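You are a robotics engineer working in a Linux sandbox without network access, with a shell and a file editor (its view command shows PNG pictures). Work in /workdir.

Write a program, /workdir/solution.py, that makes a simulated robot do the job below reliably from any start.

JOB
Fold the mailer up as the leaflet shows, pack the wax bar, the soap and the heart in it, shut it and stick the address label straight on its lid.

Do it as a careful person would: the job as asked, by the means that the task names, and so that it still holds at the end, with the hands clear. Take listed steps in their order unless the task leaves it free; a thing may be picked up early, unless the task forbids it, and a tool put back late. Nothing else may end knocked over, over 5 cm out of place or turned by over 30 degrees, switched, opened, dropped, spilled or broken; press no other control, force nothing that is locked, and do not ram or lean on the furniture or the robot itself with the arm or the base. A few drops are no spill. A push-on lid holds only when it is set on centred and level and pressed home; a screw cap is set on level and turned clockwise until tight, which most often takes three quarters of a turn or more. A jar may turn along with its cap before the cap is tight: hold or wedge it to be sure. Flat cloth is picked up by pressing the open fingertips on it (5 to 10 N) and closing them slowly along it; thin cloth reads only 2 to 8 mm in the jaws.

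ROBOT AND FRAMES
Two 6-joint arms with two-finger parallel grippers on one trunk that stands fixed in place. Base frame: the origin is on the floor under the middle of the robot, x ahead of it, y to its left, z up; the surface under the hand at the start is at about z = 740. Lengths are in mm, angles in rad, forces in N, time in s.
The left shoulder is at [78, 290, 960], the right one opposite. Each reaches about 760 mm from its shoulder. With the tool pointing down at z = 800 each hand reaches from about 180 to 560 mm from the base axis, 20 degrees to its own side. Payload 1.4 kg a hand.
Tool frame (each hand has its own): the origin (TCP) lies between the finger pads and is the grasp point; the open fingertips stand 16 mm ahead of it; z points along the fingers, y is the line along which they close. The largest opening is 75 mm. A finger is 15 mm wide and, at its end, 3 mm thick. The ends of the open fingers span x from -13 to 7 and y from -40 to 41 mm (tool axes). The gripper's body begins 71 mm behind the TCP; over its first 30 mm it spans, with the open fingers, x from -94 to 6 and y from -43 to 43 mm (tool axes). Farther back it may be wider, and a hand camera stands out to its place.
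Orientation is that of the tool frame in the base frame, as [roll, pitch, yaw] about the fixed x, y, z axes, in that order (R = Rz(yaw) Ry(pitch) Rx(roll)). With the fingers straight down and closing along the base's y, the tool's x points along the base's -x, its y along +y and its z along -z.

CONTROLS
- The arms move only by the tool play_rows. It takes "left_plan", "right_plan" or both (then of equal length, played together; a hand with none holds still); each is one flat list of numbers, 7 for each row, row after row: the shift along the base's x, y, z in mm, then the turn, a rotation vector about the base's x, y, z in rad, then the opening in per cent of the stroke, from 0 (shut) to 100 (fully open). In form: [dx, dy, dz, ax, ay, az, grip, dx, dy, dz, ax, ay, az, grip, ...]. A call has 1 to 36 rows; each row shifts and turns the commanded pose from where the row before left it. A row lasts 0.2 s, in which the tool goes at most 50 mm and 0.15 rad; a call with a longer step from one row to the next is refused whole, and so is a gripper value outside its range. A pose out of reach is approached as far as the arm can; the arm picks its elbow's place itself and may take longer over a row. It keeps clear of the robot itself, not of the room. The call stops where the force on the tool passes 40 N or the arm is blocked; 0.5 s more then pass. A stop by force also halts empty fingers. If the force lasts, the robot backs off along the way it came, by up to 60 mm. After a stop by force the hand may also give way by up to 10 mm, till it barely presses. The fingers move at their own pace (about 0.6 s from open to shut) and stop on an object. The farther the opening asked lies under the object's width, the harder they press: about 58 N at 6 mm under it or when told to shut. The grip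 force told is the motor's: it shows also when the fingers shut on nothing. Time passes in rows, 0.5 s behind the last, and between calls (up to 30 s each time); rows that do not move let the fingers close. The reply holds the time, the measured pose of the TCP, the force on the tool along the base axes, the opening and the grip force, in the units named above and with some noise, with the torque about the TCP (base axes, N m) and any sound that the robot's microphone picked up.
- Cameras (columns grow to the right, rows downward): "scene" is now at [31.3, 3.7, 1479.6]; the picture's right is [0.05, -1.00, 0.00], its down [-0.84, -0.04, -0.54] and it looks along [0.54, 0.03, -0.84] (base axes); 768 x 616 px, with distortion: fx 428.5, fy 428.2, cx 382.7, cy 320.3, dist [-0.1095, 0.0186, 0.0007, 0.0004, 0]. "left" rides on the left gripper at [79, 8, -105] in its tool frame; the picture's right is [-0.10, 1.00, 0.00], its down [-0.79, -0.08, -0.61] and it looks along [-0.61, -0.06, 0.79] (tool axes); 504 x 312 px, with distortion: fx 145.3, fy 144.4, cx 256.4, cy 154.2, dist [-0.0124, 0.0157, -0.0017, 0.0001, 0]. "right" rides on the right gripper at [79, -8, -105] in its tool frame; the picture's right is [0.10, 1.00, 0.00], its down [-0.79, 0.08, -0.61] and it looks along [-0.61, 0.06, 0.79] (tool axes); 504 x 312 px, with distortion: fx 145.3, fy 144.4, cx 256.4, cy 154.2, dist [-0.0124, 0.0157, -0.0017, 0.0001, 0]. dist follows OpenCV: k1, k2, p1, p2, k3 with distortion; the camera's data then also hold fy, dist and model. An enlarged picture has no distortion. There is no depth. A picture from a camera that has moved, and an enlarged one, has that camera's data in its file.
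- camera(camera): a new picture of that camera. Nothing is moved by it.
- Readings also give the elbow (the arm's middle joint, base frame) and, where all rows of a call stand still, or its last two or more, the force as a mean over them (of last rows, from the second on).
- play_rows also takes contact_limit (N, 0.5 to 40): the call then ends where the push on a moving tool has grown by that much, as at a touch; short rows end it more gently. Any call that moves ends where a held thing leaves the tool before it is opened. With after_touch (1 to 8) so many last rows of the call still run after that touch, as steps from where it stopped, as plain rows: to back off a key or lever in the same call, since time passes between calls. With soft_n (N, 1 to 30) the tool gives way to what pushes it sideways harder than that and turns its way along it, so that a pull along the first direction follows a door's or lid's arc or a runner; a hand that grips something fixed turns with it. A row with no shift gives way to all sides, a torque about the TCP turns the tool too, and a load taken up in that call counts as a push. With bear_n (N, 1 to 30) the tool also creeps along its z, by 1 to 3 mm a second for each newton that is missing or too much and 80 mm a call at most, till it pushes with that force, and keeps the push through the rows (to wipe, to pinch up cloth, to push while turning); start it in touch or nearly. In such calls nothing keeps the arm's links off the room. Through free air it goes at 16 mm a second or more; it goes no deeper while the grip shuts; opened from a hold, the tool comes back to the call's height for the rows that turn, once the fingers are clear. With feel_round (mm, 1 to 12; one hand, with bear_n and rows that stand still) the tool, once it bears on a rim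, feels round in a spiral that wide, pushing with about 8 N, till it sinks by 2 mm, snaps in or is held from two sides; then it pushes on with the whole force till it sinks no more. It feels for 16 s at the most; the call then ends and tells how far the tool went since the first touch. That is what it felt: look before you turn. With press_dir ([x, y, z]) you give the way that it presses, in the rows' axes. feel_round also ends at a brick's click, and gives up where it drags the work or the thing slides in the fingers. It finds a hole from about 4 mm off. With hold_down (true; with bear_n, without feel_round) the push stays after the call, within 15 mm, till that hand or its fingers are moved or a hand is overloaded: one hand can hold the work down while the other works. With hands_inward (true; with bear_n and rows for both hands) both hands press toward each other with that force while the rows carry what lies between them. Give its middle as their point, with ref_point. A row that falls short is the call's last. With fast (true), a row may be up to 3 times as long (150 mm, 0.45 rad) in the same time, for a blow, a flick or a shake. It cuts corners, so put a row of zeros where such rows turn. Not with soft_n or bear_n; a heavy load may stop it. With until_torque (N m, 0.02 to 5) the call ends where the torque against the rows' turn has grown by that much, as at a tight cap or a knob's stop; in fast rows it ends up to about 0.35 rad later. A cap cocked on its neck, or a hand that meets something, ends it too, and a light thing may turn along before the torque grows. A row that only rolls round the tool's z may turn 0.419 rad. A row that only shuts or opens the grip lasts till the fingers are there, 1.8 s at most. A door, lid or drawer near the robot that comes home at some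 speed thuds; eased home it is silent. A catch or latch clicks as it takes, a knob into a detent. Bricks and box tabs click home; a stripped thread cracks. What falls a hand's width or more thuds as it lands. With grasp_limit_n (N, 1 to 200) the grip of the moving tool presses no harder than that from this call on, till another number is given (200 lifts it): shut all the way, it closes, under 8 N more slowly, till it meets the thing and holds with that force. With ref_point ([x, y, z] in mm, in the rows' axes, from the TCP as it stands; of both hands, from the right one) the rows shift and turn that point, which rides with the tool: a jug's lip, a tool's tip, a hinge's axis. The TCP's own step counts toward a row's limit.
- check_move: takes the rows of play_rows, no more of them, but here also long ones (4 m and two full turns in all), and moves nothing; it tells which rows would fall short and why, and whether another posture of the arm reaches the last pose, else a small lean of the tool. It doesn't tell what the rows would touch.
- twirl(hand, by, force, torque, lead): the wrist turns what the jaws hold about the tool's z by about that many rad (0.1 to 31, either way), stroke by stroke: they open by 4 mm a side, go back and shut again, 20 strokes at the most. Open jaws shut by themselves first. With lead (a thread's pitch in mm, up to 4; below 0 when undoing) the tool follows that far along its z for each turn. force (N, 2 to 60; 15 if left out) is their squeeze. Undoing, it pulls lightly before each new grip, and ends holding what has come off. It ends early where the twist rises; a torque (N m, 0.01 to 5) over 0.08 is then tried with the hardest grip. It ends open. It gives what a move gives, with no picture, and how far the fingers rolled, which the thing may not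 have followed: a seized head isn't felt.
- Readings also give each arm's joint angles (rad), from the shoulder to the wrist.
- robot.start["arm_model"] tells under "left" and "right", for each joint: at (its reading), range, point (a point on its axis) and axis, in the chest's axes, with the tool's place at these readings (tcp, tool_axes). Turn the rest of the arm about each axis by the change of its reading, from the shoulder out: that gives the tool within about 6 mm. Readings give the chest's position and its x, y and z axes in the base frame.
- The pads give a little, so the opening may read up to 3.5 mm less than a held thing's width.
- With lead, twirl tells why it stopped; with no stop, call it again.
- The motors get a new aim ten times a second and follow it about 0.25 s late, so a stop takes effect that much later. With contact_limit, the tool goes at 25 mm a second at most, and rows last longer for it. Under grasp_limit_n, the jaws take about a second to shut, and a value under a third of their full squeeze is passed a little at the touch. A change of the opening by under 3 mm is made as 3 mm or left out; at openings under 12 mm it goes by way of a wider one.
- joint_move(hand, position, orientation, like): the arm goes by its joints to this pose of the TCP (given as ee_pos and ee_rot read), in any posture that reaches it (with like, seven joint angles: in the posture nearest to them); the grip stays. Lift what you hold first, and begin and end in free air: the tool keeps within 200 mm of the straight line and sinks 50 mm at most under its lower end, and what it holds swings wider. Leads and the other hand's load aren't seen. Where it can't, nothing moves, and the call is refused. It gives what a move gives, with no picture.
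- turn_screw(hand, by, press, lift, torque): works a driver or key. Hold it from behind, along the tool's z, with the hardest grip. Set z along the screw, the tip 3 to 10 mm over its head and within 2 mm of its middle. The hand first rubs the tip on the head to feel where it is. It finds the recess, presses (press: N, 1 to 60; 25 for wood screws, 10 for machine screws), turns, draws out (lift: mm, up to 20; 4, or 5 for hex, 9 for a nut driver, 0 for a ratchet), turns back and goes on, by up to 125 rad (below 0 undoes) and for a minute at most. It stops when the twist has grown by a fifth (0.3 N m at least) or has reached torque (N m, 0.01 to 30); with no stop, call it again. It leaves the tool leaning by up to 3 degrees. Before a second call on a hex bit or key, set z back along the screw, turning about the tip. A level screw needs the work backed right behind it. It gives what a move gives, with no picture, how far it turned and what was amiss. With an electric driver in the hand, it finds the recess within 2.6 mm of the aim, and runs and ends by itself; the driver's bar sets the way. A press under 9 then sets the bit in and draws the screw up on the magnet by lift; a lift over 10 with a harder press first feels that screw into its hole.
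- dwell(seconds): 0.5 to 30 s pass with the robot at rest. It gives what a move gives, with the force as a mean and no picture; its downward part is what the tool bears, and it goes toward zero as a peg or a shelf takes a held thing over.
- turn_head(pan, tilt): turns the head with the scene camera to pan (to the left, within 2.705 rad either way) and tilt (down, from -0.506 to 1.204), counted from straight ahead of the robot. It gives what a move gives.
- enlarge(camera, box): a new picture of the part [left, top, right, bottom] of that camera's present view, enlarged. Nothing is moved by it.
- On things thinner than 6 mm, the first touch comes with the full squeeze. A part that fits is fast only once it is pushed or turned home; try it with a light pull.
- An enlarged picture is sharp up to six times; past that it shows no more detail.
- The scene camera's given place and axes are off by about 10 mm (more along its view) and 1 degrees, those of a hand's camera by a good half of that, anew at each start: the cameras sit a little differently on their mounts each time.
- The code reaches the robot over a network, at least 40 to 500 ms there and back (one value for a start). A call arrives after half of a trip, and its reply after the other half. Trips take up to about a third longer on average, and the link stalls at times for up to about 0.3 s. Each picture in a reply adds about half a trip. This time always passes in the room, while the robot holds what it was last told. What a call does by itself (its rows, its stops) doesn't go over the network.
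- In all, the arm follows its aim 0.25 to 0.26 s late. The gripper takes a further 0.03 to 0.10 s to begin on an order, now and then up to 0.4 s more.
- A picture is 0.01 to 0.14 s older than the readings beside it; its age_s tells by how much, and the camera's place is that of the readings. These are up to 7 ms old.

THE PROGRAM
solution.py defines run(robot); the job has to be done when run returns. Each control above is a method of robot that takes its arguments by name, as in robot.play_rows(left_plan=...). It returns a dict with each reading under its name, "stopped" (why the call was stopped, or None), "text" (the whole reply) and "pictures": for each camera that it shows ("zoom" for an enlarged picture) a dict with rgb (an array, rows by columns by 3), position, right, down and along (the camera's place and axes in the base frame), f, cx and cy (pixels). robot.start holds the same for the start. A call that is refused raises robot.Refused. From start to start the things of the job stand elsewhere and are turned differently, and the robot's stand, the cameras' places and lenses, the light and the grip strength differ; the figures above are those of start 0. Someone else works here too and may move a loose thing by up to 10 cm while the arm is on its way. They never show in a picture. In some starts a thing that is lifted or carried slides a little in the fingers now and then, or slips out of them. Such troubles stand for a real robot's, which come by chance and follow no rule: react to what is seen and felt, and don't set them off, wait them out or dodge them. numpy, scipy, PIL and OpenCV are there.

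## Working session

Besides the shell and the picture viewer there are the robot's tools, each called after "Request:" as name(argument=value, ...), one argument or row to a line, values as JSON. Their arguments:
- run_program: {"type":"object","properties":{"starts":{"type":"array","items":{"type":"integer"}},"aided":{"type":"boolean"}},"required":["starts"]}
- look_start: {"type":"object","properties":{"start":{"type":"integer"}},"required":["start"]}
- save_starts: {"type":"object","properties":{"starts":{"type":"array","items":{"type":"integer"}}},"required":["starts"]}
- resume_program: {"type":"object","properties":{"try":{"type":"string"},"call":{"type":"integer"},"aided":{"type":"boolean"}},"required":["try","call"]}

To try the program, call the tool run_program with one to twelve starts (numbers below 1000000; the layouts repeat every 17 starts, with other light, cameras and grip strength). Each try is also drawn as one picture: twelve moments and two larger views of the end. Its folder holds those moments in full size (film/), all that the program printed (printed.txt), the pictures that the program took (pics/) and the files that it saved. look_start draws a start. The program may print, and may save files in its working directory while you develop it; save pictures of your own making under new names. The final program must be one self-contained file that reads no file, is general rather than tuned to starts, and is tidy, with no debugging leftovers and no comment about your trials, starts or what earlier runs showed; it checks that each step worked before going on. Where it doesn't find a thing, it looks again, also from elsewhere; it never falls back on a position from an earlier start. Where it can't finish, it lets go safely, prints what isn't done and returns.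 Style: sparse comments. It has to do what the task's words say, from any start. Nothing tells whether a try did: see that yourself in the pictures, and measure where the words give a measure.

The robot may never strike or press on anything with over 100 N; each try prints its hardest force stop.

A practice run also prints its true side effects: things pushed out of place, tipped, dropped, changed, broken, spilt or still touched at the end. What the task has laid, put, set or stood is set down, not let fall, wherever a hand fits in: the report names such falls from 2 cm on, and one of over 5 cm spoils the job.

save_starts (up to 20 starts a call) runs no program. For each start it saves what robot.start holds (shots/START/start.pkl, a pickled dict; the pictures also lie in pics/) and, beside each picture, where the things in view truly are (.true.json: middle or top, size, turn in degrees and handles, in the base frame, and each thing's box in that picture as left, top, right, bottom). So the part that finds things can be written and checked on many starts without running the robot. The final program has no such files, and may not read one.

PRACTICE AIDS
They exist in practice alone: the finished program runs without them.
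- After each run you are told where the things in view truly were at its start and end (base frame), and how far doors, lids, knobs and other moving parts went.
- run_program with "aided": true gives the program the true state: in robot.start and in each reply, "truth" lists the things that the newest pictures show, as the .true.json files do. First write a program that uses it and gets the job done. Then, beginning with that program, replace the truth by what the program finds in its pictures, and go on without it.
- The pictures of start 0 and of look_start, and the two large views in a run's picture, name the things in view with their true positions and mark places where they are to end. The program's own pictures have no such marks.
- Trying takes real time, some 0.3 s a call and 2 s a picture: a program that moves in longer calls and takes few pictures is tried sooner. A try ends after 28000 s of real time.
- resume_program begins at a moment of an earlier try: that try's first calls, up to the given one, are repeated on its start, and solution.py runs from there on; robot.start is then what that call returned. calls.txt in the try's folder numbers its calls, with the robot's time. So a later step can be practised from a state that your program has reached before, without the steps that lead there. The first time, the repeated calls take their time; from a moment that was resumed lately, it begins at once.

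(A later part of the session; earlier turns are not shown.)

```bash
cd /workdir; cat src/model.py src/track.py src/calib.py src/slide.py
```

```text
class Panel:
    """A stiff piece of the mailer, with its crease, in the flat blank's coordinates."""

    def __init__(self, parent, hinge, out, corners):
        self.parent = parent
        c = vec(*corners)
        self.corners = c if cv2.contourArea(np.float32(c), True) > 0 else c[::-1]
        # The crease's frame: x runs out along the flat panel, y along the crease, z up.
        self.crease = pose((*hinge, CARD / 2), frame(Z, np.cross(Z, (*out, 0))))
        side = np.roll(self.corners, -1, 0) - self.corners
        self.normals = side[:, ::-1] * (1, -1) / np.linalg.norm(side, axis=1, keepdims=True)
        self.offsets = (self.normals * self.corners).sum(1)
        lo, hi = self.corners.min(0), self.corners.max(0)
        grid = np.mgrid[lo[0] + 3:hi[0]:8, lo[1] + 3:hi[1]:8].reshape(2, -1).T
        dots = np.concatenate([self.corners, along_polygon(self.corners, 5, 0)[0], grid[self.beyond(grid) < 0]])
        self.dots = np.column_stack([dots, np.full(len(dots), CARD / 2)])
        self.rim, along = along_polygon(self.corners, 4.0, 1.5)
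        self.rim_along = np.column_stack([along, np.zeros(len(along))])
        self.face = grid[self.beyond(grid) < -4][::3]

    def beyond(self, p):
        return (p[..., :2] @ self.normals.T - self.offsets).max(-1)


def make_panels():
    def both(half):
        return flat_outline(vec(*half))

    panels = {"floor": Panel(None, (0, 0), (1, 0), both([(98.25, -59), (98.25, 59)])),
              "front": Panel("floor", (0, -59), (0, -1), both([(94.8, -121.3), (94.8, -59)])),
              "back": Panel("floor", (0, 59), (0, 1), both([(94.8, 59), (94.8, 122)])),
              "lid": Panel("back", (0, 122), (0, 1), both([(87.05, 122), (87.05, 236.9)])),
              "tuck": Panel("lid", (0, 236.9), (0, 1), both([(82.5, 236.9), (82.2, 272), (80.2, 281), (75, 288), (68, 292), (59, 293.5)]))}
    ear = vec((94.8, 63), (146.5, 63), (149.5, 66), (149.5, 104), (124, 117.5), (94.8, 119.5))
    wing = vec((87.05, 124), (97, 126.6), (106.5, 131), (115, 138), (123, 146), (132.2, 158.6), (141, 173.8), (141, 211), (87.05, 230))
    for hand in HANDS:
        s = -SIDE[hand]
        for name, parent, x, y, corners in (
                ("front ear", "front", 94.8, -91, ear * (1, -1)), ("back ear", "back", 94.8, 91, ear), ("wing", "lid", 87.05, 192, wing),
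                ("outer", "floor", 98.25, 0, [(98.25, -60.1), (161.3, -60.1), (161.3, 60.1), (98.25, 60.1)]),
                ("top", hand + " outer", 161.3, 0, [(161.3, -56), (168.1, -55.7), (168.1, 55.7), (161.3, 56)]),
                ("inner", hand + " top", 168.1, 0, [(168.1, -55.7), (229, -53), (229, 53), (168.1, 55.7)])):
            panels[hand + " " + name] = Panel(parent, (s * x, y), (s, 0), vec(*corners) * (s, 1))
    return panels


PANELS = make_panels()


class Mailer:
    """Where the mailer lies and how far each crease is folded, in degrees."""

    def __init__(self, place, angles=None):
        self.place = place
        self.angle = dict.fromkeys(PANELS, 0.0) | (angles or {})

    def bent(self, angles):
        return Mailer(self.place, self.angle | angles)

    def poses(self):
        out = {None: self.place}
        for name, p in PANELS.items():
            out[name] = out[p.parent] @ p.crease @ pose((0, 0, 0), turn(Y, -self.angle[name])) @ inv(p.crease)
        return out

    def crease(self, name):
        return self.poses()[PANELS[name].parent] @ PANELS[name].crease

    def dots(self, names=PANELS):
        poses = self.poses()
        return np.concatenate([apply(poses[n], PANELS[n].dots) for n in names])


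def hull(points):
    """Planes that bound the points: the hull's faces, and more that cut its sharp corners."""
    ways = vec(*[unit(d) for d in np.mgrid[-1:2, -1:2, -1:2].reshape(3, -1).T if d.any()])
    planes = np.concatenate([spatial.ConvexHull(points).equations, np.column_stack([ways, -(points @ ways.T).max(0)])])
    return np.unique(planes.round(4), axis=0)


def brick(xs, ys, zs):
    return vec(*[(x, y, z) for x in xs for y in ys for z in zs])


FINGER_CUTS = [brick((6, x), (0, y), (z,)) for x, y, z in ((-5, 2, 0), (-31, 5.5, -25), (-64, 15, -50), (-94, 24, -60), (-94, 24, -72))]
FINGER = [np.concatenate(pair) for pair in zip(FINGER_CUTS, FINGER_CUTS[1:])]
BODY = [brick((-94, 6), (-45, 45), (-72, -97)), brick((61, 97), (-26, 26), (-102, -140)), brick((0, 70), (-14, 14), (-105, -135))]
FINGER_HULLS, BODY_HULLS = [hull(p) for p in FINGER], [hull(p) for p in BODY]


def to_segment(points, a, b):
    s = np.clip((points - a) @ (b - a) / ((b - a) @ (b - a)), 0, 1)
    return np.linalg.norm(points - a - s[:, None] * (b - a), axis=1)


class Shape:
    """The room that one arm takes up with its fingertips at t."""

    def __init__(self, arm, t, gap=0.0):
        q, self.room = arm.joints(t)
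        self.t, self.gap = t, gap
        tool, p, axes = chain(arm.hand, q)
        p = apply(t @ inv(tool @ TIP), [*p[:5], p[4] + 68 * SIDE[arm.hand] * axes[4]])
        self.links = [(apply(t, (-44, 0, -110)), p[4], 33), (p[5], p[4], 35), (p[4], p[3], 43), (p[3], p[2], 45), (p[2], p[1], 50)]

    def distance(self, points, fingers=True):
        """How far each point is from the arm."""
        v = apply(inv(self.t), points)
        d = [(v @ h[:, :3].T + h[:, 3]).max(1) for h in BODY_HULLS]
        if fingers:
            v[:, 1] = np.abs(v[:, 1]) - self.gap / 2
            d += [(v @ h[:, :3].T + h[:, 3]).max(1) for h in FINGER_HULLS]
        return np.min(d + [to_segment(points, a, b) - r for a, b, r in self.links], 0)

    def parts(self):
        fingers = [(p + (0, self.gap / 2, 0)) * (1, s, 1) for p in FINGER for s in (1, -1)]
        return [(apply(self.t, p), 0) for p in fingers + BODY] + [(vec(a, b), r) for a, b, r in self.links]

    def balls(self):
        finger = np.concatenate(FINGER_CUTS) + (0, self.gap / 2, 0)
        corners = apply(self.t, np.concatenate([finger, finger * (1, -1, 1), brick((-94, -44, 6), (-45, 0, 45), (-72, -97)), BODY[1]]))
        balls = [(*(a + (b - a) * s), r) for a, b, r in self.links for s in np.linspace(0, 1, 5)]
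        return np.concatenate([np.column_stack([corners, np.zeros(len(corners))]), balls])

    def apart(self, other):
        return min((a.distance(b[:, :3]) - b[:, 3]).min() for a, b in ((self, other.balls()), (other, self.balls())))

    def off_table(self):
        b = np.delete(self.balls(), np.r_[0:8, 20:28], 0)
        return (b[:, 2] - b[:, 3]).min() - TABLE

    def off_trunk(self):
        b = self.balls()[:-7]
        return (np.linalg.norm(np.maximum(np.abs(b[:, :3] - (0, 0, 800)) - (165, 500, 50), 0), axis=1) - b[:, 3]).min()


def hand_pose(p, lean_x, lean_y, spin):
    """Fingertips at p, the camera toward the bearing spin, and the wrist then leaned toward x and y, in degrees."""
    return pose(p, rot(vec(-lean_y, lean_x, 0) * DEG) @ turn(Z, spin + 180) @ DOWN)


SIDES = max(len(p.corners) for p in PANELS.values())
NORMALS = vec(*[np.resize(p.normals, (SIDES, 2)) for p in PANELS.values()])
OFFSETS = vec(*[np.resize(p.offsets, SIDES) for p in PANELS.values()])


def family(name):
    return [name] + [n for child, p in PANELS.items() if p.parent == name for n in family(child)]


def face_seen(poses, eye, rays):
    """For each ray, the number of the panel whose coloured face it meets first; -1 for a cut edge or none."""
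    back = vec(*[inv(poses[n]) for n in PANELS])
    o, d = back[:, :3, :3] @ eye + back[:, :3, 3], rays @ back[:, :3, :3].transpose(0, 2, 1)
    depths = []
    for z in (CARD * (o[:, 2] > CARD / 2), CARD * (o[:, 2] <= CARD / 2)):
        s = (z - o[:, 2])[:, None] / (d[..., 2] + 1e-12)
        p = o[:, None, :2] + s[..., None] * d[..., :2]
        inside = ((p @ NORMALS.transpose(0, 2, 1)) < OFFSETS[:, None] + 0.01).all(-1) & (s > 0)
        depths.append(np.where(inside, s, np.inf))
    depths = np.concatenate(depths + [np.full((1, len(rays)), 1e9)])
    first = depths.argmin(0)
    return np.where(first < len(PANELS), first, -1)


class Edges:
    """The places in a view where the mailer's colour should end at the given panels' rims, as the model has it."""

    def __init__(self, view, mailer, names, hidden):
        poses, eye, order = mailer.poses(), view.pose[:3, 3], list(PANELS)
        local, owner, uv, normal, faces = [], [], [], [], []
        for n in names:
            p, t = PANELS[n], poses[n]
            for z in (0, CARD):
                rim = np.column_stack([p.rim, np.full(len(p.rim), z)])
                a, b = view.project(apply(t, [rim, rim + p.rim_along]))
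                local.append(rim)
                uv.append(a)
                normal.append((b - a)[:, ::-1] * (1, -1))
                owner += [order.index(n)] * len(rim)
            faces.append(apply(t, np.column_stack([p.face, np.full(len(p.face), CARD / 2)])))
        local, owner, uv, normal = np.concatenate(local), np.array(owner), np.concatenate(uv), np.concatenate(normal)
        normal /= np.linalg.norm(normal, axis=1, keepdims=True) + 1e-9
        faces = view.project(np.concatenate(faces))
        probes = np.concatenate([uv + k * normal for k in (-2, -0.4, 0.4, 2)] + [faces])
        teal = face_seen(poses, eye, view.rays(probes)) >= 0
        free = view.inside(probes, 4) & (view.sample(hidden, probes) < 0.5)
        n = 4 * len(uv)
        a, b, c, d = teal[:n].reshape(4, -1)
        ok = (a == b) & (b != c) & (c == d) & free[:n].reshape(4, -1).all(0)
        normal[c] *= -1
        self.view, self.local, self.owner, self.uv, self.normal = view, local[ok], owner[ok], uv[ok], normal[ok]
        self.faces = faces[teal[n:] & free[n:]]

    def tealness(self, uv):
        return np.clip((self.view.sample(self.view.hue, uv) - 0.03) / 0.09, 0, 1) if len(uv) else np.zeros(0)

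    def evidence(self):
        return np.max([self.tealness(self.uv + (k - 2) * self.normal) * (1 - self.tealness(self.uv + (k + 2) * self.normal))
                       for k in (-2, 0, 2)], 0)

    def score(self):
        return (self.evidence() - 0.35).sum() - (1 - self.tealness(self.faces)).sum()

    def snap(self, reach):
        """Moves each place to the nearest end of the colour; tells which were found."""
        if not len(self.uv):
            return np.zeros(0, bool)
        s = np.arange(-reach - 3, reach + 3.01, 0.5)
        line = self.uv[:, None] + s[None, :, None] * self.normal[:, None]
        tint, teal = ndimage.gaussian_filter1d(self.view.sample(self.view.tint, line), 1.2, axis=1), self.tealness(line)
        drop = (tint[:, 5:-7] - tint[:, 7:-5]) * teal[:, 2:-10] * (1 - teal[:, 10:-2])
        k = (drop * (1 - 0.5 * np.abs(s[6:-6]) / reach)).argmax(1)
        i = np.arange(len(k))
        self.uv = self.uv + s[k + 6, None] * self.normal
        return (teal[i, k + 2] > 0.6) & (teal[i, k + 10] < 0.5) & (drop[i, k] > 2)

    def points(self, poses):
        t = vec(*[poses[n] for n in PANELS])[self.owner]
        return (t[:, :3, :3] @ self.local[..., None])[..., 0] + t[:, :3, 3]

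    def miss(self, poses):
        return ((self.view.project(self.points(poses)) - self.uv) * self.normal).sum(1)


def arm_mask(view, shapes):
    mask = np.zeros((view.h, view.w), np.uint8)
    for shape in shapes:
        for part, radius in shape.parts():
            depth = apply(inv(view.pose), part)[:, 2].min()
            if depth > 20 + 2 * radius:
                outline = cv2.convexHull(np.int32(np.clip(view.project(part), -20000, 20000)))
                cv2.fillConvexPoly(mask, outline, 1)
                cv2.polylines(mask, [outline], True, 1, int(min(2 * (radius + 3) * view.f[0] / depth, 900)) + 1)
    return mask.astype(np.float32)


def scan_crease(view, hidden, mailer, names, angles, unsure=()):
    """The best fitting angle, the same for each of the named creases."""
    parts = [n for n in family(names[0]) if not any(n in family(u) for u in unsure if u in family(names[0]))]

    def score(a):
        return Edges(view, mailer.bent(dict.fromkeys(names, a)), parts, hidden).score()

    lever = np.linalg.norm(apply(inv(mailer.crease(names[0])), mailer.dots(parts))[:, ::2], axis=1).max()
    return mailer.bent(dict.fromkeys(names, float(max(np.arange(angles[0], angles[1] + 1, min(2, 180 / lever)), key=score))))


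def search_mailer(view, hidden, mailer, reach=112):
    """Where the mailer's outline fits best, far round its last place."""
    teal = cv2.blur(np.clip((view.hue - 0.03) / 0.09, 0, 1), (5, 5))
    shifts = np.mgrid[-reach:reach + 1:7, -reach:reach + 1:7, :1].reshape(3, -1).T
    best = (-1, mailer)
    for yaw in range(-30, 31, 5):
        turned = Mailer(mailer.place @ level(0, 0, yaw, 0), mailer.angle)
        e = Edges(view, turned, PANELS, 0 * hidden)
        uv, normal = view.project(e.points(turned.poses())[::3] + shifts[:, None]), 8 * e.normal[::3]
        score = (view.sample(teal, uv - normal) - view.sample(teal, uv + normal)).sum(1)
        best = max(best, (score.max(), Mailer(shifted(turned.place, shifts[score.argmax()]), mailer.angle)), key=lambda b: b[0])
    return best[1]


def fit_mailer(views, mailer, free, reaches=(8, 5, 3, 2), stay=1.0):
    """Fits the mailer's place and the named creases to the views; gives it with the share of its edges that fit."""
    start, x = mailer, np.zeros(3 + len(free))

    def model(x):
        return Mailer(start.place @ level(*x[:3], 0), start.angle | {n: start.angle[n] + a for n, a in zip(free, x[3:])})

    for reach in reaches:
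        edges = [Edges(v, model(x), PANELS, hidden) for v, hidden in views]
        found = np.concatenate([e.snap(reach) for e in edges])

        def error(x):
            poses = model(x).poses()
            return np.concatenate([e.miss(poses) for e in edges]) * found

        r = error(x)
        jac = np.column_stack([(error(x + 0.05 * d) - r) / 0.05 for d in np.eye(len(x))])
        prior, dx = np.diag(np.concatenate([np.full(3, 0.02 * stay), np.full(len(free), 0.05)])), 0 * x
        for _ in range(8):
            w = 1 / (1 + ((r + jac @ dx) / (0.3 * reach)) ** 2)
            dx = -np.linalg.solve(jac.T @ (jac * w[:, None]) + prior, jac.T @ (r * w) + prior @ x)
        x = x + dx
    return model(x), (found & (np.abs(r + jac @ dx) < 1.5)).sum() / max(len(found), 50)


def fingertip_ray(view):
    """Direction to the end of the shut fingers in an enlarged picture of their own camera."""
    grey = view.rgb.astype(np.float32)
    dark = (np.abs(view.tint) < 0.12 * grey.mean(2) + 5) & (grey.max(2) < 110) & ~view.wood
    labels, _ = ndimage.label(ndimage.binary_opening(dark, np.ones((7, 7))))
    rows = np.bincount(labels[-3][labels[-3] > 0], minlength=2)
    ys, xs = np.nonzero(labels == rows.argmax())
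    if not rows.any() or ys.min() < 5:
        return None
    top = ys < ys.min() + 25
    if not 15 < np.ptp(xs[top]) < 60:
        return None
    return (vec(xs[top].mean(), ys.min()) - view.c) / view.f


def survey_poses(hand, middle):
    s, out = SIDE[hand], []
    for dx, dy, z, lean_x, lean_y, spin in ((-20, 40, 190, 0, 25, 0), (-90, 110, 130, 40, 0, 30), (-110, 40, 120, 10, 10, -70),
                                            (40, 110, 120, 30, 15, -110), (90, 0, 120, -20, 35, -40), (-20, -90, 120, 15, 20, 10),
                                            (-100, -30, 110, 0, 0, 50), (0, 90, 110, 25, 30, 60), (10, 20, 100, 0, 25, -10)):
        r = turn(X, -lean_x * s) @ turn(Y, -lean_y) @ turn(Z, spin * s) @ DOWN
        out.append(pose(middle + vec(dx, dy * s, z), r))
    return out


def calibrate_arm(rig, hand, blank):
    """Fits the arm's true kinematics to what its camera sees of the flat blank. Tells whether they fit."""
    arm, errors = rig.arm[hand], None
    arm.shots = []
    middle = apply(blank, (0, 50, 0))
    middle[:2] = np.clip(middle[:2], (390, -60), (470, 60))
    for t in survey_poses(hand, middle):
        if arm.joints(t)[1] < 0.03:
            continue
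        rig.travel({hand: Way(t, 0)})
        view, q = rig.hand_view(hand), rig.joints(hand)
        if not arm.shots:
            view.pose = blank @ inv(find_flat_blank([view], OUTLINE)[0]) @ view.pose
        found = locate_camera(view, blank, OUTLINE, (25, 18, 12, 8, 5, 3, 2)[2 * (len(arm.shots) > 2):])
        if found is None or len(found[0]) < 70 or found[3] > 0.22:
            continue
        arm.shots.append((q, arm.load(q), view.pose, len(found[0])))
        if arm.tip_ray is None:
            arm.tip_ray = fingertip_ray(rig.hand_view(hand, [216, 120, 300, 172]))
        errors = arm.fit()
        rig.way[hand] = Way(arm.tip(rig.aim[hand]), 0)
    rig.travel({hand: [shifted(rig.way[hand].t, (0, 0, 80)), PARK[hand]]})
    log('calibrated', hand, errors, arm.tip_ray is not None)
    return len(arm.shots) > 3 and np.median(errors) < 5


def finger_pose(hand, p):
    """A hand that points down at p, leaning toward its own shoulder as far as its reach asks for."""
    out = vec(p[0] - 60, p[1] - 300 * SIDE[hand], 0)
    lean = np.clip((np.linalg.norm(out) - 380) / 4.5, 0, 40) * DEG
    z = unit(unit(out) * math.tan(lean) - Z - SIDE[hand] * 0.2 * Y)
    return pose(p, frame(z, unit(Y + 0.3 * SIDE[hand] * X)))


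def find_table_edge(view):
    """How far ahead the table begins, where the work is done."""
    xs, ys = np.meshgrid(np.arange(100, 640, 2.0), np.arange(-400, 501, 10.0))
    uv = view.project(np.stack([xs, ys, 0 * xs + TABLE], -1))
    rgb, wood = view.sample(view.rgb, uv), view.sample(view.wood, uv) > 0.5
    r, g, _ = np.median(rgb[wood & (xs > 340)], 0)
    top = wood & (rgb[..., 1] > 0.68 * g) & (rgb[..., 1] > (g / r - 0.07) * rgb[..., 0])
    step = ndimage.correlate1d(top.astype(float), np.repeat([-1.0, 1.0], 10), axis=1)

    def fit(line):
        columns = np.round((line[0] + line[1] * ys[:, 0] - 100) / 2).astype(int)
        return step[np.arange(len(ys)), columns.clip(0)].sum()

    x, slope = max(((x, k) for x in range(130, 380, 3) for k in np.arange(-0.2, 0.21, 0.02)), key=fit)
    return x + 120 * abs(slope)


def between(a, b, s, pivot=(0, 48, 0)):
    """Part of the way from place a to place b, turning about the blank's middle."""
    return blend(a @ pose(pivot), b @ pose(pivot), s) @ inv(pose(pivot))


FOLLOW = 0.7


def off_card(points):
    return np.min([p.beyond(points) for p in PANELS.values()], 0)


def choose_fingers(rig, mailer, goal, edge):
    """Two points on the flat blank by which the hands can take it to the goal, though they slip on it."""
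    grid = np.mgrid[-210:211:15, -105:286:15].reshape(2, -1).T
    grid = np.column_stack([grid, np.full(len(grid), CARD)])
    shares = np.linspace(0, 1, 5)
    tracks = np.stack([apply(between(mailer.place, goal, s / FOLLOW), grid) for s in shares], 1)
    slips = np.stack([apply(inv(between(mailer.place, goal, s)), tracks[:, k]) for k, s in enumerate(shares)], 1)
    on_card = np.max([off_card(slips + d) for d in 10 * vec(X, Y, -X, -Y)], (0, 2)) < 2
    usable = {}
    for h in HANDS:
        reach = np.linalg.norm(tracks[..., :2] - (60, 300 * SIDE[h]), axis=-1)
        ok = (tracks[..., 0] > max(edge + 25, 270)) & (reach > 250) & (reach < 560) & (tracks[..., 1] > -215)
        usable[h] = np.flatnonzero(ok.all(1) & on_card), np.maximum(reach.max(1) - 430, 0)
    (i, far_i), (j, far_j) = usable[L], usable[R]
    across = (tracks[i][:, None, :, 1] - tracks[j][:, :, 1]).min(-1)
    span = np.linalg.norm(grid[i][:, None] - grid[j], axis=-1)
    off = np.linalg.norm((grid[i][:, None] + grid[j]) / 2 - (0, 48, CARD), axis=-1)
    cost = np.abs(span - 320) + 0.5 * off + 0.7 * (far_i[i][:, None] + far_j[j]) + np.maximum(160 - across, 0)
    cost[(across < 100) | (span < 220)] = np.inf
    for k in np.argsort(cost, None)[:12]:
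        a, b = np.unravel_index(k, cost.shape)
        if np.isfinite(cost[a, b]):
            shapes = [[Shape(rig.arm[h], finger_pose(h, p)) for p in tracks[n]] for h, n in ((L, i[a]), (R, j[b]))]
            if all(min(l.room, r.room) > 0.08 and l.apart(r) > 20 and min(l.off_trunk(), r.off_trunk()) > 10 for l, r in zip(*shapes)):
                return {L: grid[i[a]], R: grid[j[b]]}
    return None


def stroke(rig, mailer, goal, points, press=4.0):
    """Presses on two points of the blank and slides it toward the goal."""
    def ways(s, up=0.0, down=0.0, drag=0.0):
        out = {}
        for h, p in points.items():
            here, ahead = (apply(between(mailer.place, goal, k / FOLLOW), p) for k in (s, s + 0.01))
            out[h] = Way(finger_pose(h, here + up * Z), 0, -down * Z + drag * unit(ahead - here + 1e-6))
        return out

    def paths(steps):
        return {h: [w[h] for w in steps] for h in HANDS}

    rig.travel(paths([ways(0, 90), ways(0, 30)]))
    rig.move(paths([ways(0, 8), ways(0), ways(0, down=press)] + [ways(s, 0, press, 0.5 * press) for s in np.linspace(0, 1, 7)]), 16)
    show(rig,'stroke')
    let_up(rig, HANDS, 90)


def let_up(rig, hands, height):
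    """Takes the push off where the hands have got to, and lifts them."""
    for h in hands:
        rig.way[h] = Way(rig.at(h), rig.way[h].gap, rig.force(h))
    rig.move({h: [rig.at(h), shifted(rig.at(h), 10 * Z), shifted(rig.at(h), height * Z)] for h in hands})


def slide_flat(rig, mailer, goal, edge):
    """Slides the flat blank clear of the things round it, turns it there and brings it to the goal."""
    middle = vec(edge + 205, 20, TABLE)
    for _ in range(16):
        turning = abs(wrap(yaw_of(goal) - yaw_of(mailer.place)))
        if turning < 4 and np.linalg.norm(goal[:3, 3] - mailer.place[:3, 3]) < 12:
            return mailer
        aim = goal
        if turning > 25:
            centred = np.linalg.norm(apply(mailer.place, (0, 48, 0)) - middle) < 35
            aim = pose(middle, (goal if centred else mailer.place)[:3, :3]) @ pose((0, -48, 0))
        for share in 0.8 ** np.arange(10):
            there = between(mailer.place, aim, share)
            points = choose_fingers(rig, mailer, there, edge)
            if points:
                break
        else:
            raise Failed("the blank lies where the hands can't slide it")
        log('plan',brief(mailer),'->',brief(Mailer(there)),points[L][:2],points[R][:2])
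        stroke(rig, mailer, there, points)
        mailer = see_flat(rig)
    raise Failed("the blank doesn't follow the hands")


def shapes_now(rig):
    return [Shape(rig.arm[h], rig.at(h), rig.width(h)) for h in HANDS]


def see_flat(rig):
    place, share = find_flat_blank([rig.scene_view()], OUTLINE)
    view = rig.close_up(apply(place, (0, 50, 0)), 330)
    return fit_mailer([(view, arm_mask(view, shapes_now(rig)))], Mailer(place), [], (20, 12, 6, 3, 2))[0]
```

```bash
cd /workdir; cat src/bench.py src/shut.py src/goods.py
```

```text
def backed(t, back, up=0.0):
    return shifted(t @ pose((0, 0, -back)), up * Z)


def about(crease, angle):
    return crease @ pose((0, 0, 0), turn(Y, -angle)) @ inv(crease)


def lies_at(mailer, place, within):
    return np.linalg.norm(mailer.place[:3, 3] - place[:3, 3]) < within and abs(wrap(yaw_of(mailer.place) - yaw_of(place))) < within / 2


def curve(x, table):
    values = np.array(list(table.values()), float)
    return np.apply_along_axis(lambda column: np.interp(x, list(table), column), 0, values)


class Bench:
    """The mailer as last seen, and the hands' ways told in its coordinates. With side -1, left and right are swapped."""

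    def __init__(self, rig, mailer, edge, left_edge):
        self.rig, self.mailer, self.edge, self.left_edge, self.tries = rig, mailer, edge, left_edge, 0
        self.turn_to(R)

    def turn_to(self, hand):
        self.worker, self.holder, self.side = hand, OTHER[hand], -SIDE[hand]

    def way(self, p, lean, force=(0, 0, 0), gap=0.0, off=(0, 0, 0)):
        s, place = self.side, self.mailer.place
        t = hand_pose(vec(s, 1, 1) * p, s * lean[0], lean[1], 90 + s * (lean[2] - 90))
        return Way(place @ t @ pose(-vec(1, s, 1) * off), gap, place[:3, :3] @ (vec(s, 1, 1) * force))

    def name(self, part):
        return part if part in PANELS else self.worker + " " + part

    def on(self, part, p, angles=None):
        """The point p of the flat blank, and the part's inward normal, with the creases at these angles."""
        flip = vec(self.side, 1, 1)
        t = Mailer(np.eye(4), self.mailer.angle | {self.name(n): a for n, a in (angles or {}).items()}).poses()[self.name(part)]
        return flip * apply(t, flip * p), flip * t[:3, 2]

    def push(self, part, angles, p, lean, force=0.0, **more):
        """The fingertips at the point p of a part as it stands at these angles, pushing it on."""
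        point, normal = self.on(part, p, angles)
        return self.way(point, lean, force * normal, **more)

    def fold(self, hand, ways, hold=4.0):
        """Pushes along the ways, adding force across the tool where the fingertips are pushed aside, and holds the last."""
        rig, extra = self.rig, np.zeros(3)
        for way in ways:
            rig.move({hand: Way(way.t, way.gap, way.force + extra)}, 6)
            miss, axis = way.t[:3, 3] - rig.tip(hand), way.t[:3, 2]
            extra = 0.75 * extra + 0.06 * (miss - axis * (miss @ axis))
            extra *= min(1.0, 2.5 / np.linalg.norm(extra))
            if DEEP: rig.close_up(rig.tip(hand), 80); show(rig, 'fold ' + angles(rig.robot)[0], self.mailer.place, [hand])
        if hold:
            rig.ask("dwell", seconds=hold)

    def standing(self):
        """Points on what stands up of the mailer."""
        dots = self.mailer.dots()[::2]
        return np.concatenate([dots[dots[:, 2] > TABLE + 8], [self.mailer.place[:3, 3]]])

    def bring(self, hand, way, load=0):
        """Takes the hand, with a load of that radius, through free air to the way, round the mailer, the other arm and what stands about."""
        rig, arm = self.rig, self.rig.arm[hand]
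        other = Shape(rig.arm[OTHER[hand]], rig.at(OTHER[hand]), rig.width(OTHER[hand]))
        dots, gap = self.standing(), max(way.gap, rig.way[hand].gap, rig.width(hand))

        def room(q):
            shape = Shape(arm, arm.tip(q), gap)
            balls = shape.balls()
            low = balls[:, 2] - balls[:, 3] - TABLE
            stands = np.minimum(np.maximum(balls[:, 1] - balls[:, 3] + 260, low - 80), self.edge + 500 - balls[:, 0] - balls[:, 3])
            near = min(shape.distance(dots).min(), np.linalg.norm(dots - shape.t[:3, 3], axis=1).min() - load)
            return vec(near, shape.apart(other) - 10, shape.off_trunk(), low.min() - 15, stands.min())

        start, end = (np.clip(arm.joints(t)[0], Q_MIN + 0.02, Q_MAX - 0.02) for t in (rig.way[hand].t, way.t))
        near = [np.minimum(room(q), 22) - 2 for q in (start, end)]
        dice, best = np.random.RandomState(0), (-1e9, None)
        for i in range(80):
            bend = dice.randn(2, 6) * 0.35 + dice.randn(6) * 0.5 + (0, -0.9, -0.6, 0.9, 0, 0)
            vias = start + (end - start) * np.sort(dice.rand(2, 1), 0) + bend * min(i * 0.03, 0.6)
            path = [start, *np.clip(vias, Q_MIN + (0.1, 0.1, 0.5, 0.1, 0.3, 0.1), Q_MAX - (0.1, 0.1, 0.1, 0.15, 0.3, 0.1)), end] if i else [start, end]
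            worst = 0.0
            for q in (a + (b - a) * s for a, b in zip(path, path[1:]) for s in np.linspace(1, 0, int(np.abs(b - a).max() * 10) + 2)[:-1]):
                wanted = np.minimum(np.minimum(*[n + 25 * np.abs(q - e).max() for n, e in zip(near, (start, end))]), 20)
                worst = min(worst, (room(q) - wanted).min())
                if worst <= best[0]:
                    break
            best = max(best, (worst, path), key=lambda b: b[0])
            if worst == 0:
                break
        if i: log('go', hand, i, best[0])
        return rig.travel({hand: [Way(arm.tip(q), way.gap) for q in best[1][1:-1]] + [way]}, holding=load > 0)

    def go(self, hand, way):
        self.bring(hand, way)
        expect(not self.rig.reply["stopped"] and np.linalg.norm(self.rig.tip(hand) - way.t[:3, 3]) < 25, "an arm was held up on its way")

    def parked(self, hand):
        return np.linalg.norm(self.rig.tip(hand) - PARK[hand][:3, 3]) < 40

    def unmoved(self):
        """Tells whether the mailer still lies where it did."""
        before = self.mailer
        self.look()
        if not lies_at(self.mailer, before.place, 12):
            return False
        self.mailer = before
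        return True

    def approach(self, hand, way):
        self.go(hand, way)
        expect(not self.parked(OTHER[hand]) or self.unmoved(), "the mailer has been moved")

    def press(self, hand, p, lean, force, gap=0.0):
        """Holds the mailer down at p with the shut fingers."""
        down = self.way(p, lean, gap=gap)
        self.approach(hand, Way(backed(down.t, 20, 60), gap))
        self.rig.move({hand: backed(down.t, 6, 10)})
        self.rig.move({hand: [down, Way(force=-force * Z)]}, 8)

    def leave(self, hand, back=20, up=60, gap=None):
        rig = self.rig
        here = rig.at(hand)
        rig.way[hand] = Way(here, rig.way[hand].gap, rig.force(hand))
        rig.move({hand: [here, Way(gap=gap), backed(here, 12), backed(here, back), backed(here, back, up)]}, 25)

    def park(self, *hands):
        for hand in (hands or HANDS) * 3:
            if not self.parked(hand):
                self.bring(hand, Way(PARK[hand], 0))
                self.rig.catch_up(hand)

    def look(self, *creases, radius=260):
        """Finds the mailer's place and the angles of the given creases, each within its range, anew."""
        rig = self.rig
        view = rig.close_up(apply(self.mailer.place, (0, 30, 60)), radius)
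        hidden = arm_mask(view, shapes_now(rig))

        groups = [[self.name(n) for n in c[0].split("+")] for c in creases]

        def fit(mailer):
            mailer = fit_mailer([(view, hidden)], mailer, [], (14, 8))[0]
            for i, (_, *angles) in enumerate(creases):
                mailer = scan_crease(view, hidden, mailer, groups[i], angles, sum(groups[i + 1:], []))
            return fit_mailer([(view, hidden)], mailer, sum(groups, []))

        best = fit(self.mailer)
        if best[1] < 0.7:
            best = max(best, fit(search_mailer(view, hidden, self.mailer)), key=lambda b: b[1])
        log('look', best[1], brief(best[0]), *angles(rig.robot)); keep(overlay(view, best[0], hidden))
        if best[1] > 0.25:
            self.mailer = best[0]
        else:
            expect(radius < 400, "the mailer is not to be made out")
            self.look(*creases, radius=420)
        return self.mailer.angle

    def carry(self, hand, place, tilt=np.eye(4)):
        """Slides the mailer, held in the hand, to another place and tilts it there. Gives the hand's pose without the tilt."""
        rig, start = self.rig, self.mailer.place
        held = inv(start) @ rig.way[hand].t
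        rig.move({hand: [blend(start, place, s) @ held for s in np.linspace(0, 1, 5)] + [place @ tilt @ held]}, 12)
        self.mailer = Mailer(place, self.mailer.angle)
        return place @ held


def fold_tuck(b):
    rig, hand, a = b.rig, b.worker, b.mailer.angle
    flat = inv(b.mailer.bent({"back": 90, "lid": 0, "tuck": 0}).poses()["tuck"]) @ b.way((50, 59, 211), (50, 0, 0)).t

    def at(tuck, lid=0.0):
        return b.mailer.bent({"tuck": tuck, "lid": a["lid"] + lid}).poses()["tuck"] @ flat

    b.go(hand, Way(backed(at(a["tuck"]), 30, 15), 40))
    rig.move({hand: at(a["tuck"])}, 12)
    rig.grip(hand, 0, grasp_limit_n=25); Q(b, 'pinch', (0, 40, 190))
    rig.move({hand: [at(tuck, -tuck / 12) for tuck in np.linspace(a["tuck"], 93, 8)]}, 10)
    rig.ask("dwell", seconds=3); Q(b, 'over', (0, 40, 190)); S(b, 'over', (0, 20, 130))
    rig.move({hand: [at(75, -3), at(50)]}, 12); Q(b, 'back', (0, 40, 190))
    b.leave(hand, 35, 15, gap=40)
    a["tuck"] = 45


def twist_wing(b):
    """Breaks the wing's crease in a pinch: a push on the flat wing would bend the lid instead."""
    rig, hand, now = b.rig, b.worker, b.mailer.angle[b.name("wing")]
    flat = b.push("wing", {"wing": 0}, (124, 192, CARD / 2), (57, -b.mailer.angle["lid"], 0)).t

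    def at(angle):
        return about(b.mailer.crease(b.name("wing")), angle) @ flat

    b.go(hand, Way(backed(at(now), 40), 44))
    rig.move({hand: at(now)}, 12)
    rig.grip(hand, 0, grasp_limit_n=25); Q(b, 'pinch', (87 * b.side, 30, 130))
    rig.move({hand: [at(a) for a in np.linspace(now, 78, 6)] + [Way()] * 3}, 10); Q(b, 'twist', (87 * b.side, 30, 130))
    rig.move({hand: [at(55), at(38), Way(gap=30), Way(), backed(at(38), 40)]}, 12); Q(b, 'free', (87 * b.side, 30, 130))
    b.mailer.angle[b.name("wing")] = 35


def fold_wing(b, most=158):
    rig, hand = b.rig, b.worker

    def at(angle, force=0.0):
        return b.push("wing", {"wing": angle}, (133, 180, -2), (57, curve(angle, {-25: 8, 0: 12, 30: 10, 120: -20, 155: -38}), 0), force)

    if b.mailer.angle[b.name("wing")] < 30:
        twist_wing(b)
    now = b.mailer.angle[b.name("wing")]
    b.go(hand, Way(backed(at(now - 30).t, 35), 0))
    rig.move({hand: [at(now - 30), at(now, 0.7)]}, 12)
    b.fold(hand, [at(a, curve(a, {45: 1.5, 75: 2.6, 100: 1.9})) for a in (*range(50, most - 7, 15), most) if a > now]); S(b, 'wing', (0, 20, 130))
    rig.move({hand: [at(a) for a in (most - 12, 120, 95)] + [backed(at(80).t, 30, 10)]}, 14); Q(b, 'rest', (87 * b.side, 30, 130))
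    b.mailer.angle[b.name("wing")] = 90


def shut_lid(b):
    """Wedges the corner of lid and tuck between the fingers and leads it down until the tuck is behind the front wall."""
    rig, hand = b.rig, b.worker

    def corner(lid, tuck, across=0.0, along=0.0, gap=None):
        """The front finger on the tuck, pushing across and along the lid, and the rear one on the lid or a gap away."""
        def tips(angle):
            return [b.on(part, (10, 236.9 + d, 0), {"lid": lid, "tuck": angle})[0] for part, d in (("lid", -26), ("tuck", 42))]

        rear, front = tips(max(tuck, 112))
        span, normal = rear - front, b.on("lid", Z, {"lid": lid})[1]
        gap = gap or np.linalg.norm(span)
        way = b.way(tips(tuck)[1] + gap / 2 * unit(span), (33, 0, 0), across * normal + along * np.cross(X, normal), gap)
        way.t = pose(way.t[:3, 3], turn(b.mailer.place[:3, 0], math.degrees(math.atan2(span[2], span[1]))) @ way.t[:3, :3])
        return way

    def pressing(lid, force):
        return b.push("lid", {"lid": lid, "tuck": 100}, (10, 205, 0), (22, -25, 0), force, gap=62, off=(0, -31, 0))

    lid = b.mailer.angle["lid"]
    b.approach(hand, Way(backed(corner(lid, 22, gap=66).t, 10, 10), 66))
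    rig.move({hand: [corner(lid, 35, gap=66), corner(lid + 1, 60, 0.5, 1.5, 66), corner(lid + 3, 85, 0, 3, 64), corner(lid + 4, 106, 0, 4, 58)]}, 8); V(b, 'pushed', False)
    rig.move({hand: [corner(lid + 4, 112, 0, 4)] * 3 + [corner(lid + 4, 121, 0, 3)] * 5}, grasp_limit_n=25); V(b, 'wedged', False)
    rig.move({hand: [corner(a, 121, 2.2, curve(a, {20: 3.0, 60: 1.5})) for a in np.linspace(lid + 4, 68, 7)[1:]]}, 6); V(b, 'led', False)
    rig.move({hand: [pressing(a, f) for a, f in ((72, 2.5), (72, 2.5), (80, 3.5), (90, 4))]}, 6); V(b, 'down', False)
    for f in (8, 14):
        rig.move({hand: Way(force=-f * Z)}); Q(b, 'f', (0, -50, 60))
    rig.ask("dwell", seconds=3)
    height = rig.tip(hand)[2] - TABLE
    b.leave(hand); Q(b, 'off', (0, -50, 60))
    return height < 60


HEART = vec(*[(25.5 * math.sin(t) ** 3, 4 + 1.59 * np.dot((13, -5, -2, -1), np.cos(t * np.arange(1, 5)))) for t in np.linspace(0, 2 * math.pi, 32)])
GOODS = {"wax bar": flat_outline(vec((45, -20.5), (45, 20.5))), "soap": flat_outline(vec((34, -23.5), (34, 23.5))), "heart": HEART}
# Where the jaws take each thing: their middle in its frame, the bearing across them, and the width between them.
GRASPS = {"wax bar": [(0, 0, 0, 41)], "soap": [(0, 0, 0, 47)], "heart": [(0, 9, 90, 51), (-6.5, 3.3, 46, 45), (6.5, 3.3, -46, 45)]}
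THICK = 16.0


def rim_of(name, place):
    return apply(place, np.pad(GOODS[name], ((0, 0), (0, 1))))


def colours(view):
    """Masks of each thing's colour, of its paper band and of the bare table, told apart by how they differ from the table."""
    r, g, b = np.log(np.moveaxis(cv2.GaussianBlur(view.rgb, (3, 3), 0), -1, 0) + 8.0)
    u, v = (d - np.median(d[view.wood] if view.wood.any() else d) for d in (r - g, b - g))
    own = {"wax bar": (v > 0.5) & (v + 2 * u > 0.45) & (u < 0.2), "soap": (u < -0.04) & (u > -0.35) & (v < -0.13), "heart": u > 0.4}
    return own, (v > 0.2) & (np.abs(u + 0.2) < 0.2), (np.abs(u) < 0.1) & (np.abs(v) < 0.13) | view.teal


def find_left_edge(view, edge):
    grid = np.moveaxis(np.mgrid[edge + 40:640:4, 380:600:2, TABLE:TABLE + 1], 0, -1)[:, :, 0]
    return 380 + 2 * (view.sample(colours(view)[2], view.project(grid)).mean(0) > 0.25).sum()


def find_good(view, hidden, name, near, reach, edge):
    """The thing's place within reach of the point near on the level where it lies, or None."""
    own, paper, bare = colours(view)
    vote = np.where(own[name], 1.0, np.where(bare | np.any(list(own.values()), 0), -1.0, 0.3 * paper)) * (1 - hidden)
    cell, k = 1.5, 46

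    def ground(image, middle, n):
        grid = middle + cell * np.moveaxis(np.mgrid[-n:n + 1, -n:n + 1, :1], 0, -1)[:, :, 0]
        return grid, view.sample(image, view.project(grid))

    grid, seen = ground(own[name] * (1 - hidden), near + THICK / 2 * Z, int(reach / cell))
    seen = cv2.GaussianBlur(np.float32(seen * (grid[..., 0] > edge)), (0, 0), 15, borderType=cv2.BORDER_CONSTANT)
    middle = grid[np.unravel_index(seen.argmax(), seen.shape)]
    grid, seen = ground(vote, middle, k + 30)
    ray = middle - view.pose[:3, 3]
    best = (0, None)
    for yaw in range(0, 360 if name == "heart" else 180, 3):
        shape = np.zeros((2 * k + 1,) * 2, np.uint8)
        for z in np.linspace(-0.45, 0.45, 4) * THICK:
            outline = GOODS[name] @ turn(Z, yaw)[:2, :2].T + z * ray[:2] / ray[2]
            cv2.fillPoly(shape, [np.int32((outline / cell + k)[:, ::-1] * 16)], 1, shift=4)
        score = cv2.matchTemplate(seen, np.float32(shape), cv2.TM_CCORR)
        i, j = np.unravel_index(score.argmax(), score.shape)
        best = max(best, (score[i, j], level(*grid[i + k, j + k, :2], yaw, near[2])), key=lambda b: b[0])
    share = best[0] * cell ** 2 / cv2.contourArea(np.float32(GOODS[name]))
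    log('good', name, share, best[1] is not None and (best[1][:2, 3], round(yaw_of(best[1]))))
    return best[1] if share > 0.42 else None


def see_goods(b, names):
    """Finds the things on the table, where need be with the left hand's camera."""
    rig, middle = b.rig, vec(b.edge + 250, 290, TABLE)
    view = rig.close_up(middle, 380)
    hidden = arm_mask(view, shapes_now(rig)); keep(view.rgb)
    found = {n: find_good(view, hidden, n, middle, 310, b.edge - 30) for n in names}
    for x, y, spin in ((400, 300, 180), (380, 120, 200), (300, 420, 160), (390, -20, 130)):
        missing = [n for n in names if found[n] is None]
        if missing:
            b.go(L, Way(hand_pose((x, y, TABLE + 230), -10, 0, spin), 75))
            view = rig.hand_view(L)
            hidden = arm_mask(view, shapes_now(rig))
            found |= {n: find_good(view, hidden, n, vec(x + 60, y, TABLE), 260, b.edge - 30) for n in missing}
    for n in names:
        if found[n] is None:
            raise Failed(f"the {n} is not to be seen")
    return found


def grasp_pose(grip, lean, tilt=0):
    """The hand at a level frame whose y runs from jaw to jaw, leaning toward its camera."""
    return grip @ hand_pose((-lean / 11, 0, 6 + abs(tilt) / 3), lean, tilt, 0)


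def leeway(b, t):
    shapes, dots = [Shape(b.rig.arm[L], shifted(t, up * Z), 70) for up in (0, 50)], b.standing()[::3]
    return min(min(100 * s.room - 12, s.off_trunk() - 12, s.off_table() - 5, s.distance(dots).min()) for s in shapes)


def grasps(b, name, place, others, leans):
    """The ways in which the left hand can take the thing, the best first: its grip in the thing's frame, width, lean and tilt."""
    ways = []
    for (x, y, bearing, width), flip, lean, tilt in itertools.product(GRASPS[name], (0, 180), leans, (0, -8, 8)):
        grip = level(x, y, bearing + flip, 0)
        room = leeway(b, grasp_pose(place @ grip, lean, tilt))
        jaws = apply(place @ grip, [(0, s * (width / 2 + 12), 0) for s in (1, -1)])
        free = min([np.linalg.norm(rim_of(n, p)[:, None] - jaws, axis=-1).min() for n, p in others.items()] + [20])
        if room > 0:
            ways.append((min(room, 12) + free - abs(tilt) - abs(lean - 15) / 5, (grip, width, lean, tilt)))
    return [way for _, way in sorted(ways, key=lambda w: -w[0])]


def holds(rig, width):
    return abs(rig.width(L) - width) < 7


def pick(b, name, place, grip, width, lean, tilt):
    """Takes the thing and lifts it a little. Gives the pose of the hand where it took it, or None."""
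    rig, gap = b.rig, min(width + 24, 72)
    b.go(L, Way(backed(grasp_pose(place @ grip, lean, tilt), 25, 35), gap))
    view = rig.hand_view(L, [130, 50, 380, 205]); keep(view.rgb)
    seen = find_good(view, arm_mask(view, shapes_now(rig)[:1]), name, place[:3, 3], 50, b.edge - 30)
    if seen is None:
        return None
    if name != "heart" and seen[:3, 0] @ place[:3, 0] < 0:
        seen = seen @ level(0, 0, 180, 0)
    if np.linalg.norm(seen[:3, 3] - place[:3, 3]) > 25 or abs(wrap(yaw_of(seen) - yaw_of(place))) > 20:
        return None
    low = grasp_pose(seen @ grip, lean, tilt)
    rig.move({L: [shifted(low, 25 * Z), low]}, 10)
    rig.settle(L, low[:3, 3], 1.5, tries=2)
    rig.grip(L, 0, grasp_limit_n=GRIP)
    if holds(rig, width) and rig.move({L: shifted(low, 38 * Z)}, 10, holding=True) and holds(rig, width):
        return low
    log('pick failed', rig.width(L))
    if rig.width(L) > 25:
        rig.move({L: shifted(low, 2 * Z)}, 10)
    b.leave(L, 15, 50, gap)
    return None


def set_down(b, t, width):
    rig = b.rig
    rig.move({L: [shifted(t, 6 * Z), shifted(t, -0.5 * Z)]}, 6)
    rig.move({L: [Way(gap=width + 5)] * 3})


def put_on_table(b, t, width):
    if holds(b.rig, width):
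        b.bring(L, Way(shifted(t, 40 * Z), 0), 50)
    if b.rig.width(L) > 30:
        set_down(b, t, width)
        b.leave(L, 15, 50, width + 16)


def draw_near(b, place):
    """Draws a thing that can't be grasped where it lies toward the free part of the table, with a finger on its top."""
    top = place[:3, 3] + THICK * Z
    toward = unit(vec(400, 380, top[2]) - top)
    start, end = finger_pose(L, top), finger_pose(L, top + 90 * toward)
    b.go(L, Way(shifted(start, 45 * Z), 0))
    b.rig.move({L: [start, Way(force=-5 * Z), Way(end, 0, 2 * toward - 5 * Z)]}, 10)
    b.leave(L)


def in_the_way(name, place):
    """Tells whether the thing lies where the blank is turned or where the hand gets under its lid."""
    x, y, _ = rim_of(name, place).T
    return (y < np.where((x > 315) & (x < 490), 398, 298)).any()


def park_good(b, name, found):
    """Puts the thing down where the folding leaves it alone and the hand can take it again for packing."""
    place, others = found[name], {n: p for n, p in found.items() if n != name}
    spots = [vec(x, min(b.left_edge - 36, 458) - y, TABLE) for x, y in ((560, 0), (565, 92), (470, 0), (370, 0), (270, 0), (635, 48), (232, 92))]
    spots = [p for p in spots if p[0] > b.edge + 45 and all(np.linalg.norm(p - o[:3, 3]) > 88 for o in others.values())]
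    for way, spot, swing in itertools.product(grasps(b, name, place, others, (-25, -10, 5, 15, 25, 35, 45)), spots, (0, -20, 20, -40, 40, -80, 80)):
        goal = level(*spot[:2], math.degrees(math.atan2(300 - spot[1], 60 - spot[0])) + swing)
        there = grasp_pose(goal, *way[2:])
        if not in_the_way(name, shifted(goal @ inv(way[0]), -5 * Y)) and min(leeway(b, there), leeway(b, grasp_pose(goal, PACK_LEAN))) > 4:
            log('park', name, way[1:], spot, swing)
            if pick(b, name, place, *way) is not None:
                put_on_table(b, there, way[1])
            break
    else:
        draw_near(b, place)
    b.park(L)


def clear_goods(b):
    for _ in range(6):
        found = see_goods(b, GOODS)
        left = [n for n, p in found.items() if in_the_way(n, p)]
        if not left:
            return b.park(L)
        park_good(b, max(left, key=lambda n: found[n][1, 3]), found)
    raise Failed("the goods can't be moved out of the way")


PACK_LEAN = 36


def packed(b):
    """The things whose colour shows on the mailer's floor, with how far to the right they lie."""
    view = b.rig.close_up(apply(b.mailer.place, (0, 0, 20)), 330); keep(view.rgb)
    own, grid = colours(view)[0], np.mgrid[-86:87:2, -56:57:2, 14:15].reshape(3, -1).T
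    uv = view.project(apply(b.mailer.place, grid))
    seen = {n: grid[view.sample(own[n], uv) > 0.5] for n in GOODS}
    log('packed', {n: (len(p), p.mean(0)[:2] if len(p) else 0) for n, p in seen.items()})
    return {n: p[:, 0].mean() for n, p in seen.items() if len(p) > 70}


def in_mailer(b, x, up=0.0, back=0.0, y=4):
    return backed(grasp_pose(b.mailer.place @ level(x, y, -90, CARD + up), PACK_LEAN, -np.clip(x, -35, 35) / 6), back)


def way_in(b, x):
    """Low round the lid and in from the front."""
    return [in_mailer(b, -250, 52, y=50), in_mailer(b, -150, 15, 95), in_mailer(b, x / 2, 15, 95), in_mailer(b, x, 54, 14), in_mailer(b, x, 24)]


def pack_good(b, name, x, found, up=0.0):
    rig, others = b.rig, {n: p for n, p in found.items() if n != name}
    ways = [way for way in grasps(b, name, found[name], others, (PACK_LEAN,)) if way[3] == 0]
    if not ways:
        return park_good(b, name, found)
    width, taken, path = ways[0][1], pick(b, name, found[name], *ways[0]), way_in(b, x)
    if taken is None:
        return b.park(L)
    if b.bring(L, Way(path[0], 0), 50) and b.unmoved() and rig.move({L: path[1:]}, 18, holding=True):
        set_down(b, in_mailer(b, x, up), width); S(b, name, rad=150)
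        rig.move({L: path[-1]}, 10)
        rig.move({L: path[-2::-1]}, 28)
    else:
        put_on_table(b, taken, width)
    b.park(L)


def make_room(b, x, gap):
    """Parts two packed things with the backs of the jaws. The hand errs the way that it did when it set them down."""
    rig, path, middle = b.rig, way_in(b, x), np.clip(-5.5 - x, -8, 3)
    b.approach(L, Way(path[0], 0))
    rig.move({L: path[1:]}, 28)
    rig.move({L: in_mailer(b, x, -1)}, 6); Q(b, 'between', (0, 0, 10))
    rig.move({L: [Way(in_mailer(b, x + (middle - x) * min(2 * s, 1), -1), gap * s) for s in np.linspace(0.1, 1, 10)] + [Way()] * 3}); S(b, 'spread', rad=150)
    rig.move({L: [Way(gap=gap - 12), in_mailer(b, middle, 24)]}, 10)
    rig.move({L: way_in(b, 0)[-2::-1]}, 28)
    b.park(L)


def draw_in(b, x):
    """Draws a packed thing out of the way of the lid's wing, with a finger on its top."""
    rig, side = b.rig, np.sign(x)
    path, inward = way_in(b, side * min(abs(x) - 12, 47)), -side * b.mailer.place[:3, 0]
    top = shifted(path[-1], -13 * Z)
    b.approach(L, Way(path[0], 0))
    rig.move({L: path[1:]}, 28)
    rig.move({L: [top, Way(force=-4 * Z)]}, 4); Q(b, 'top', (0, 0, 10))
    start = rig.tip(L)
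    for drag in np.arange(0.7, 5, 0.7):
        if (rig.tip(L) - start) @ inward < 7:
            rig.move({L: Way(shifted(top, 8 * inward), 0, drag * inward - 4 * Z)}, 4); Q(b, 'drawn', (0, 0, 10))
    b.leave(L, 14, 10)
    rig.move({L: way_in(b, 35 * side)[-2::-1]}, 20)
    b.park(L)
```

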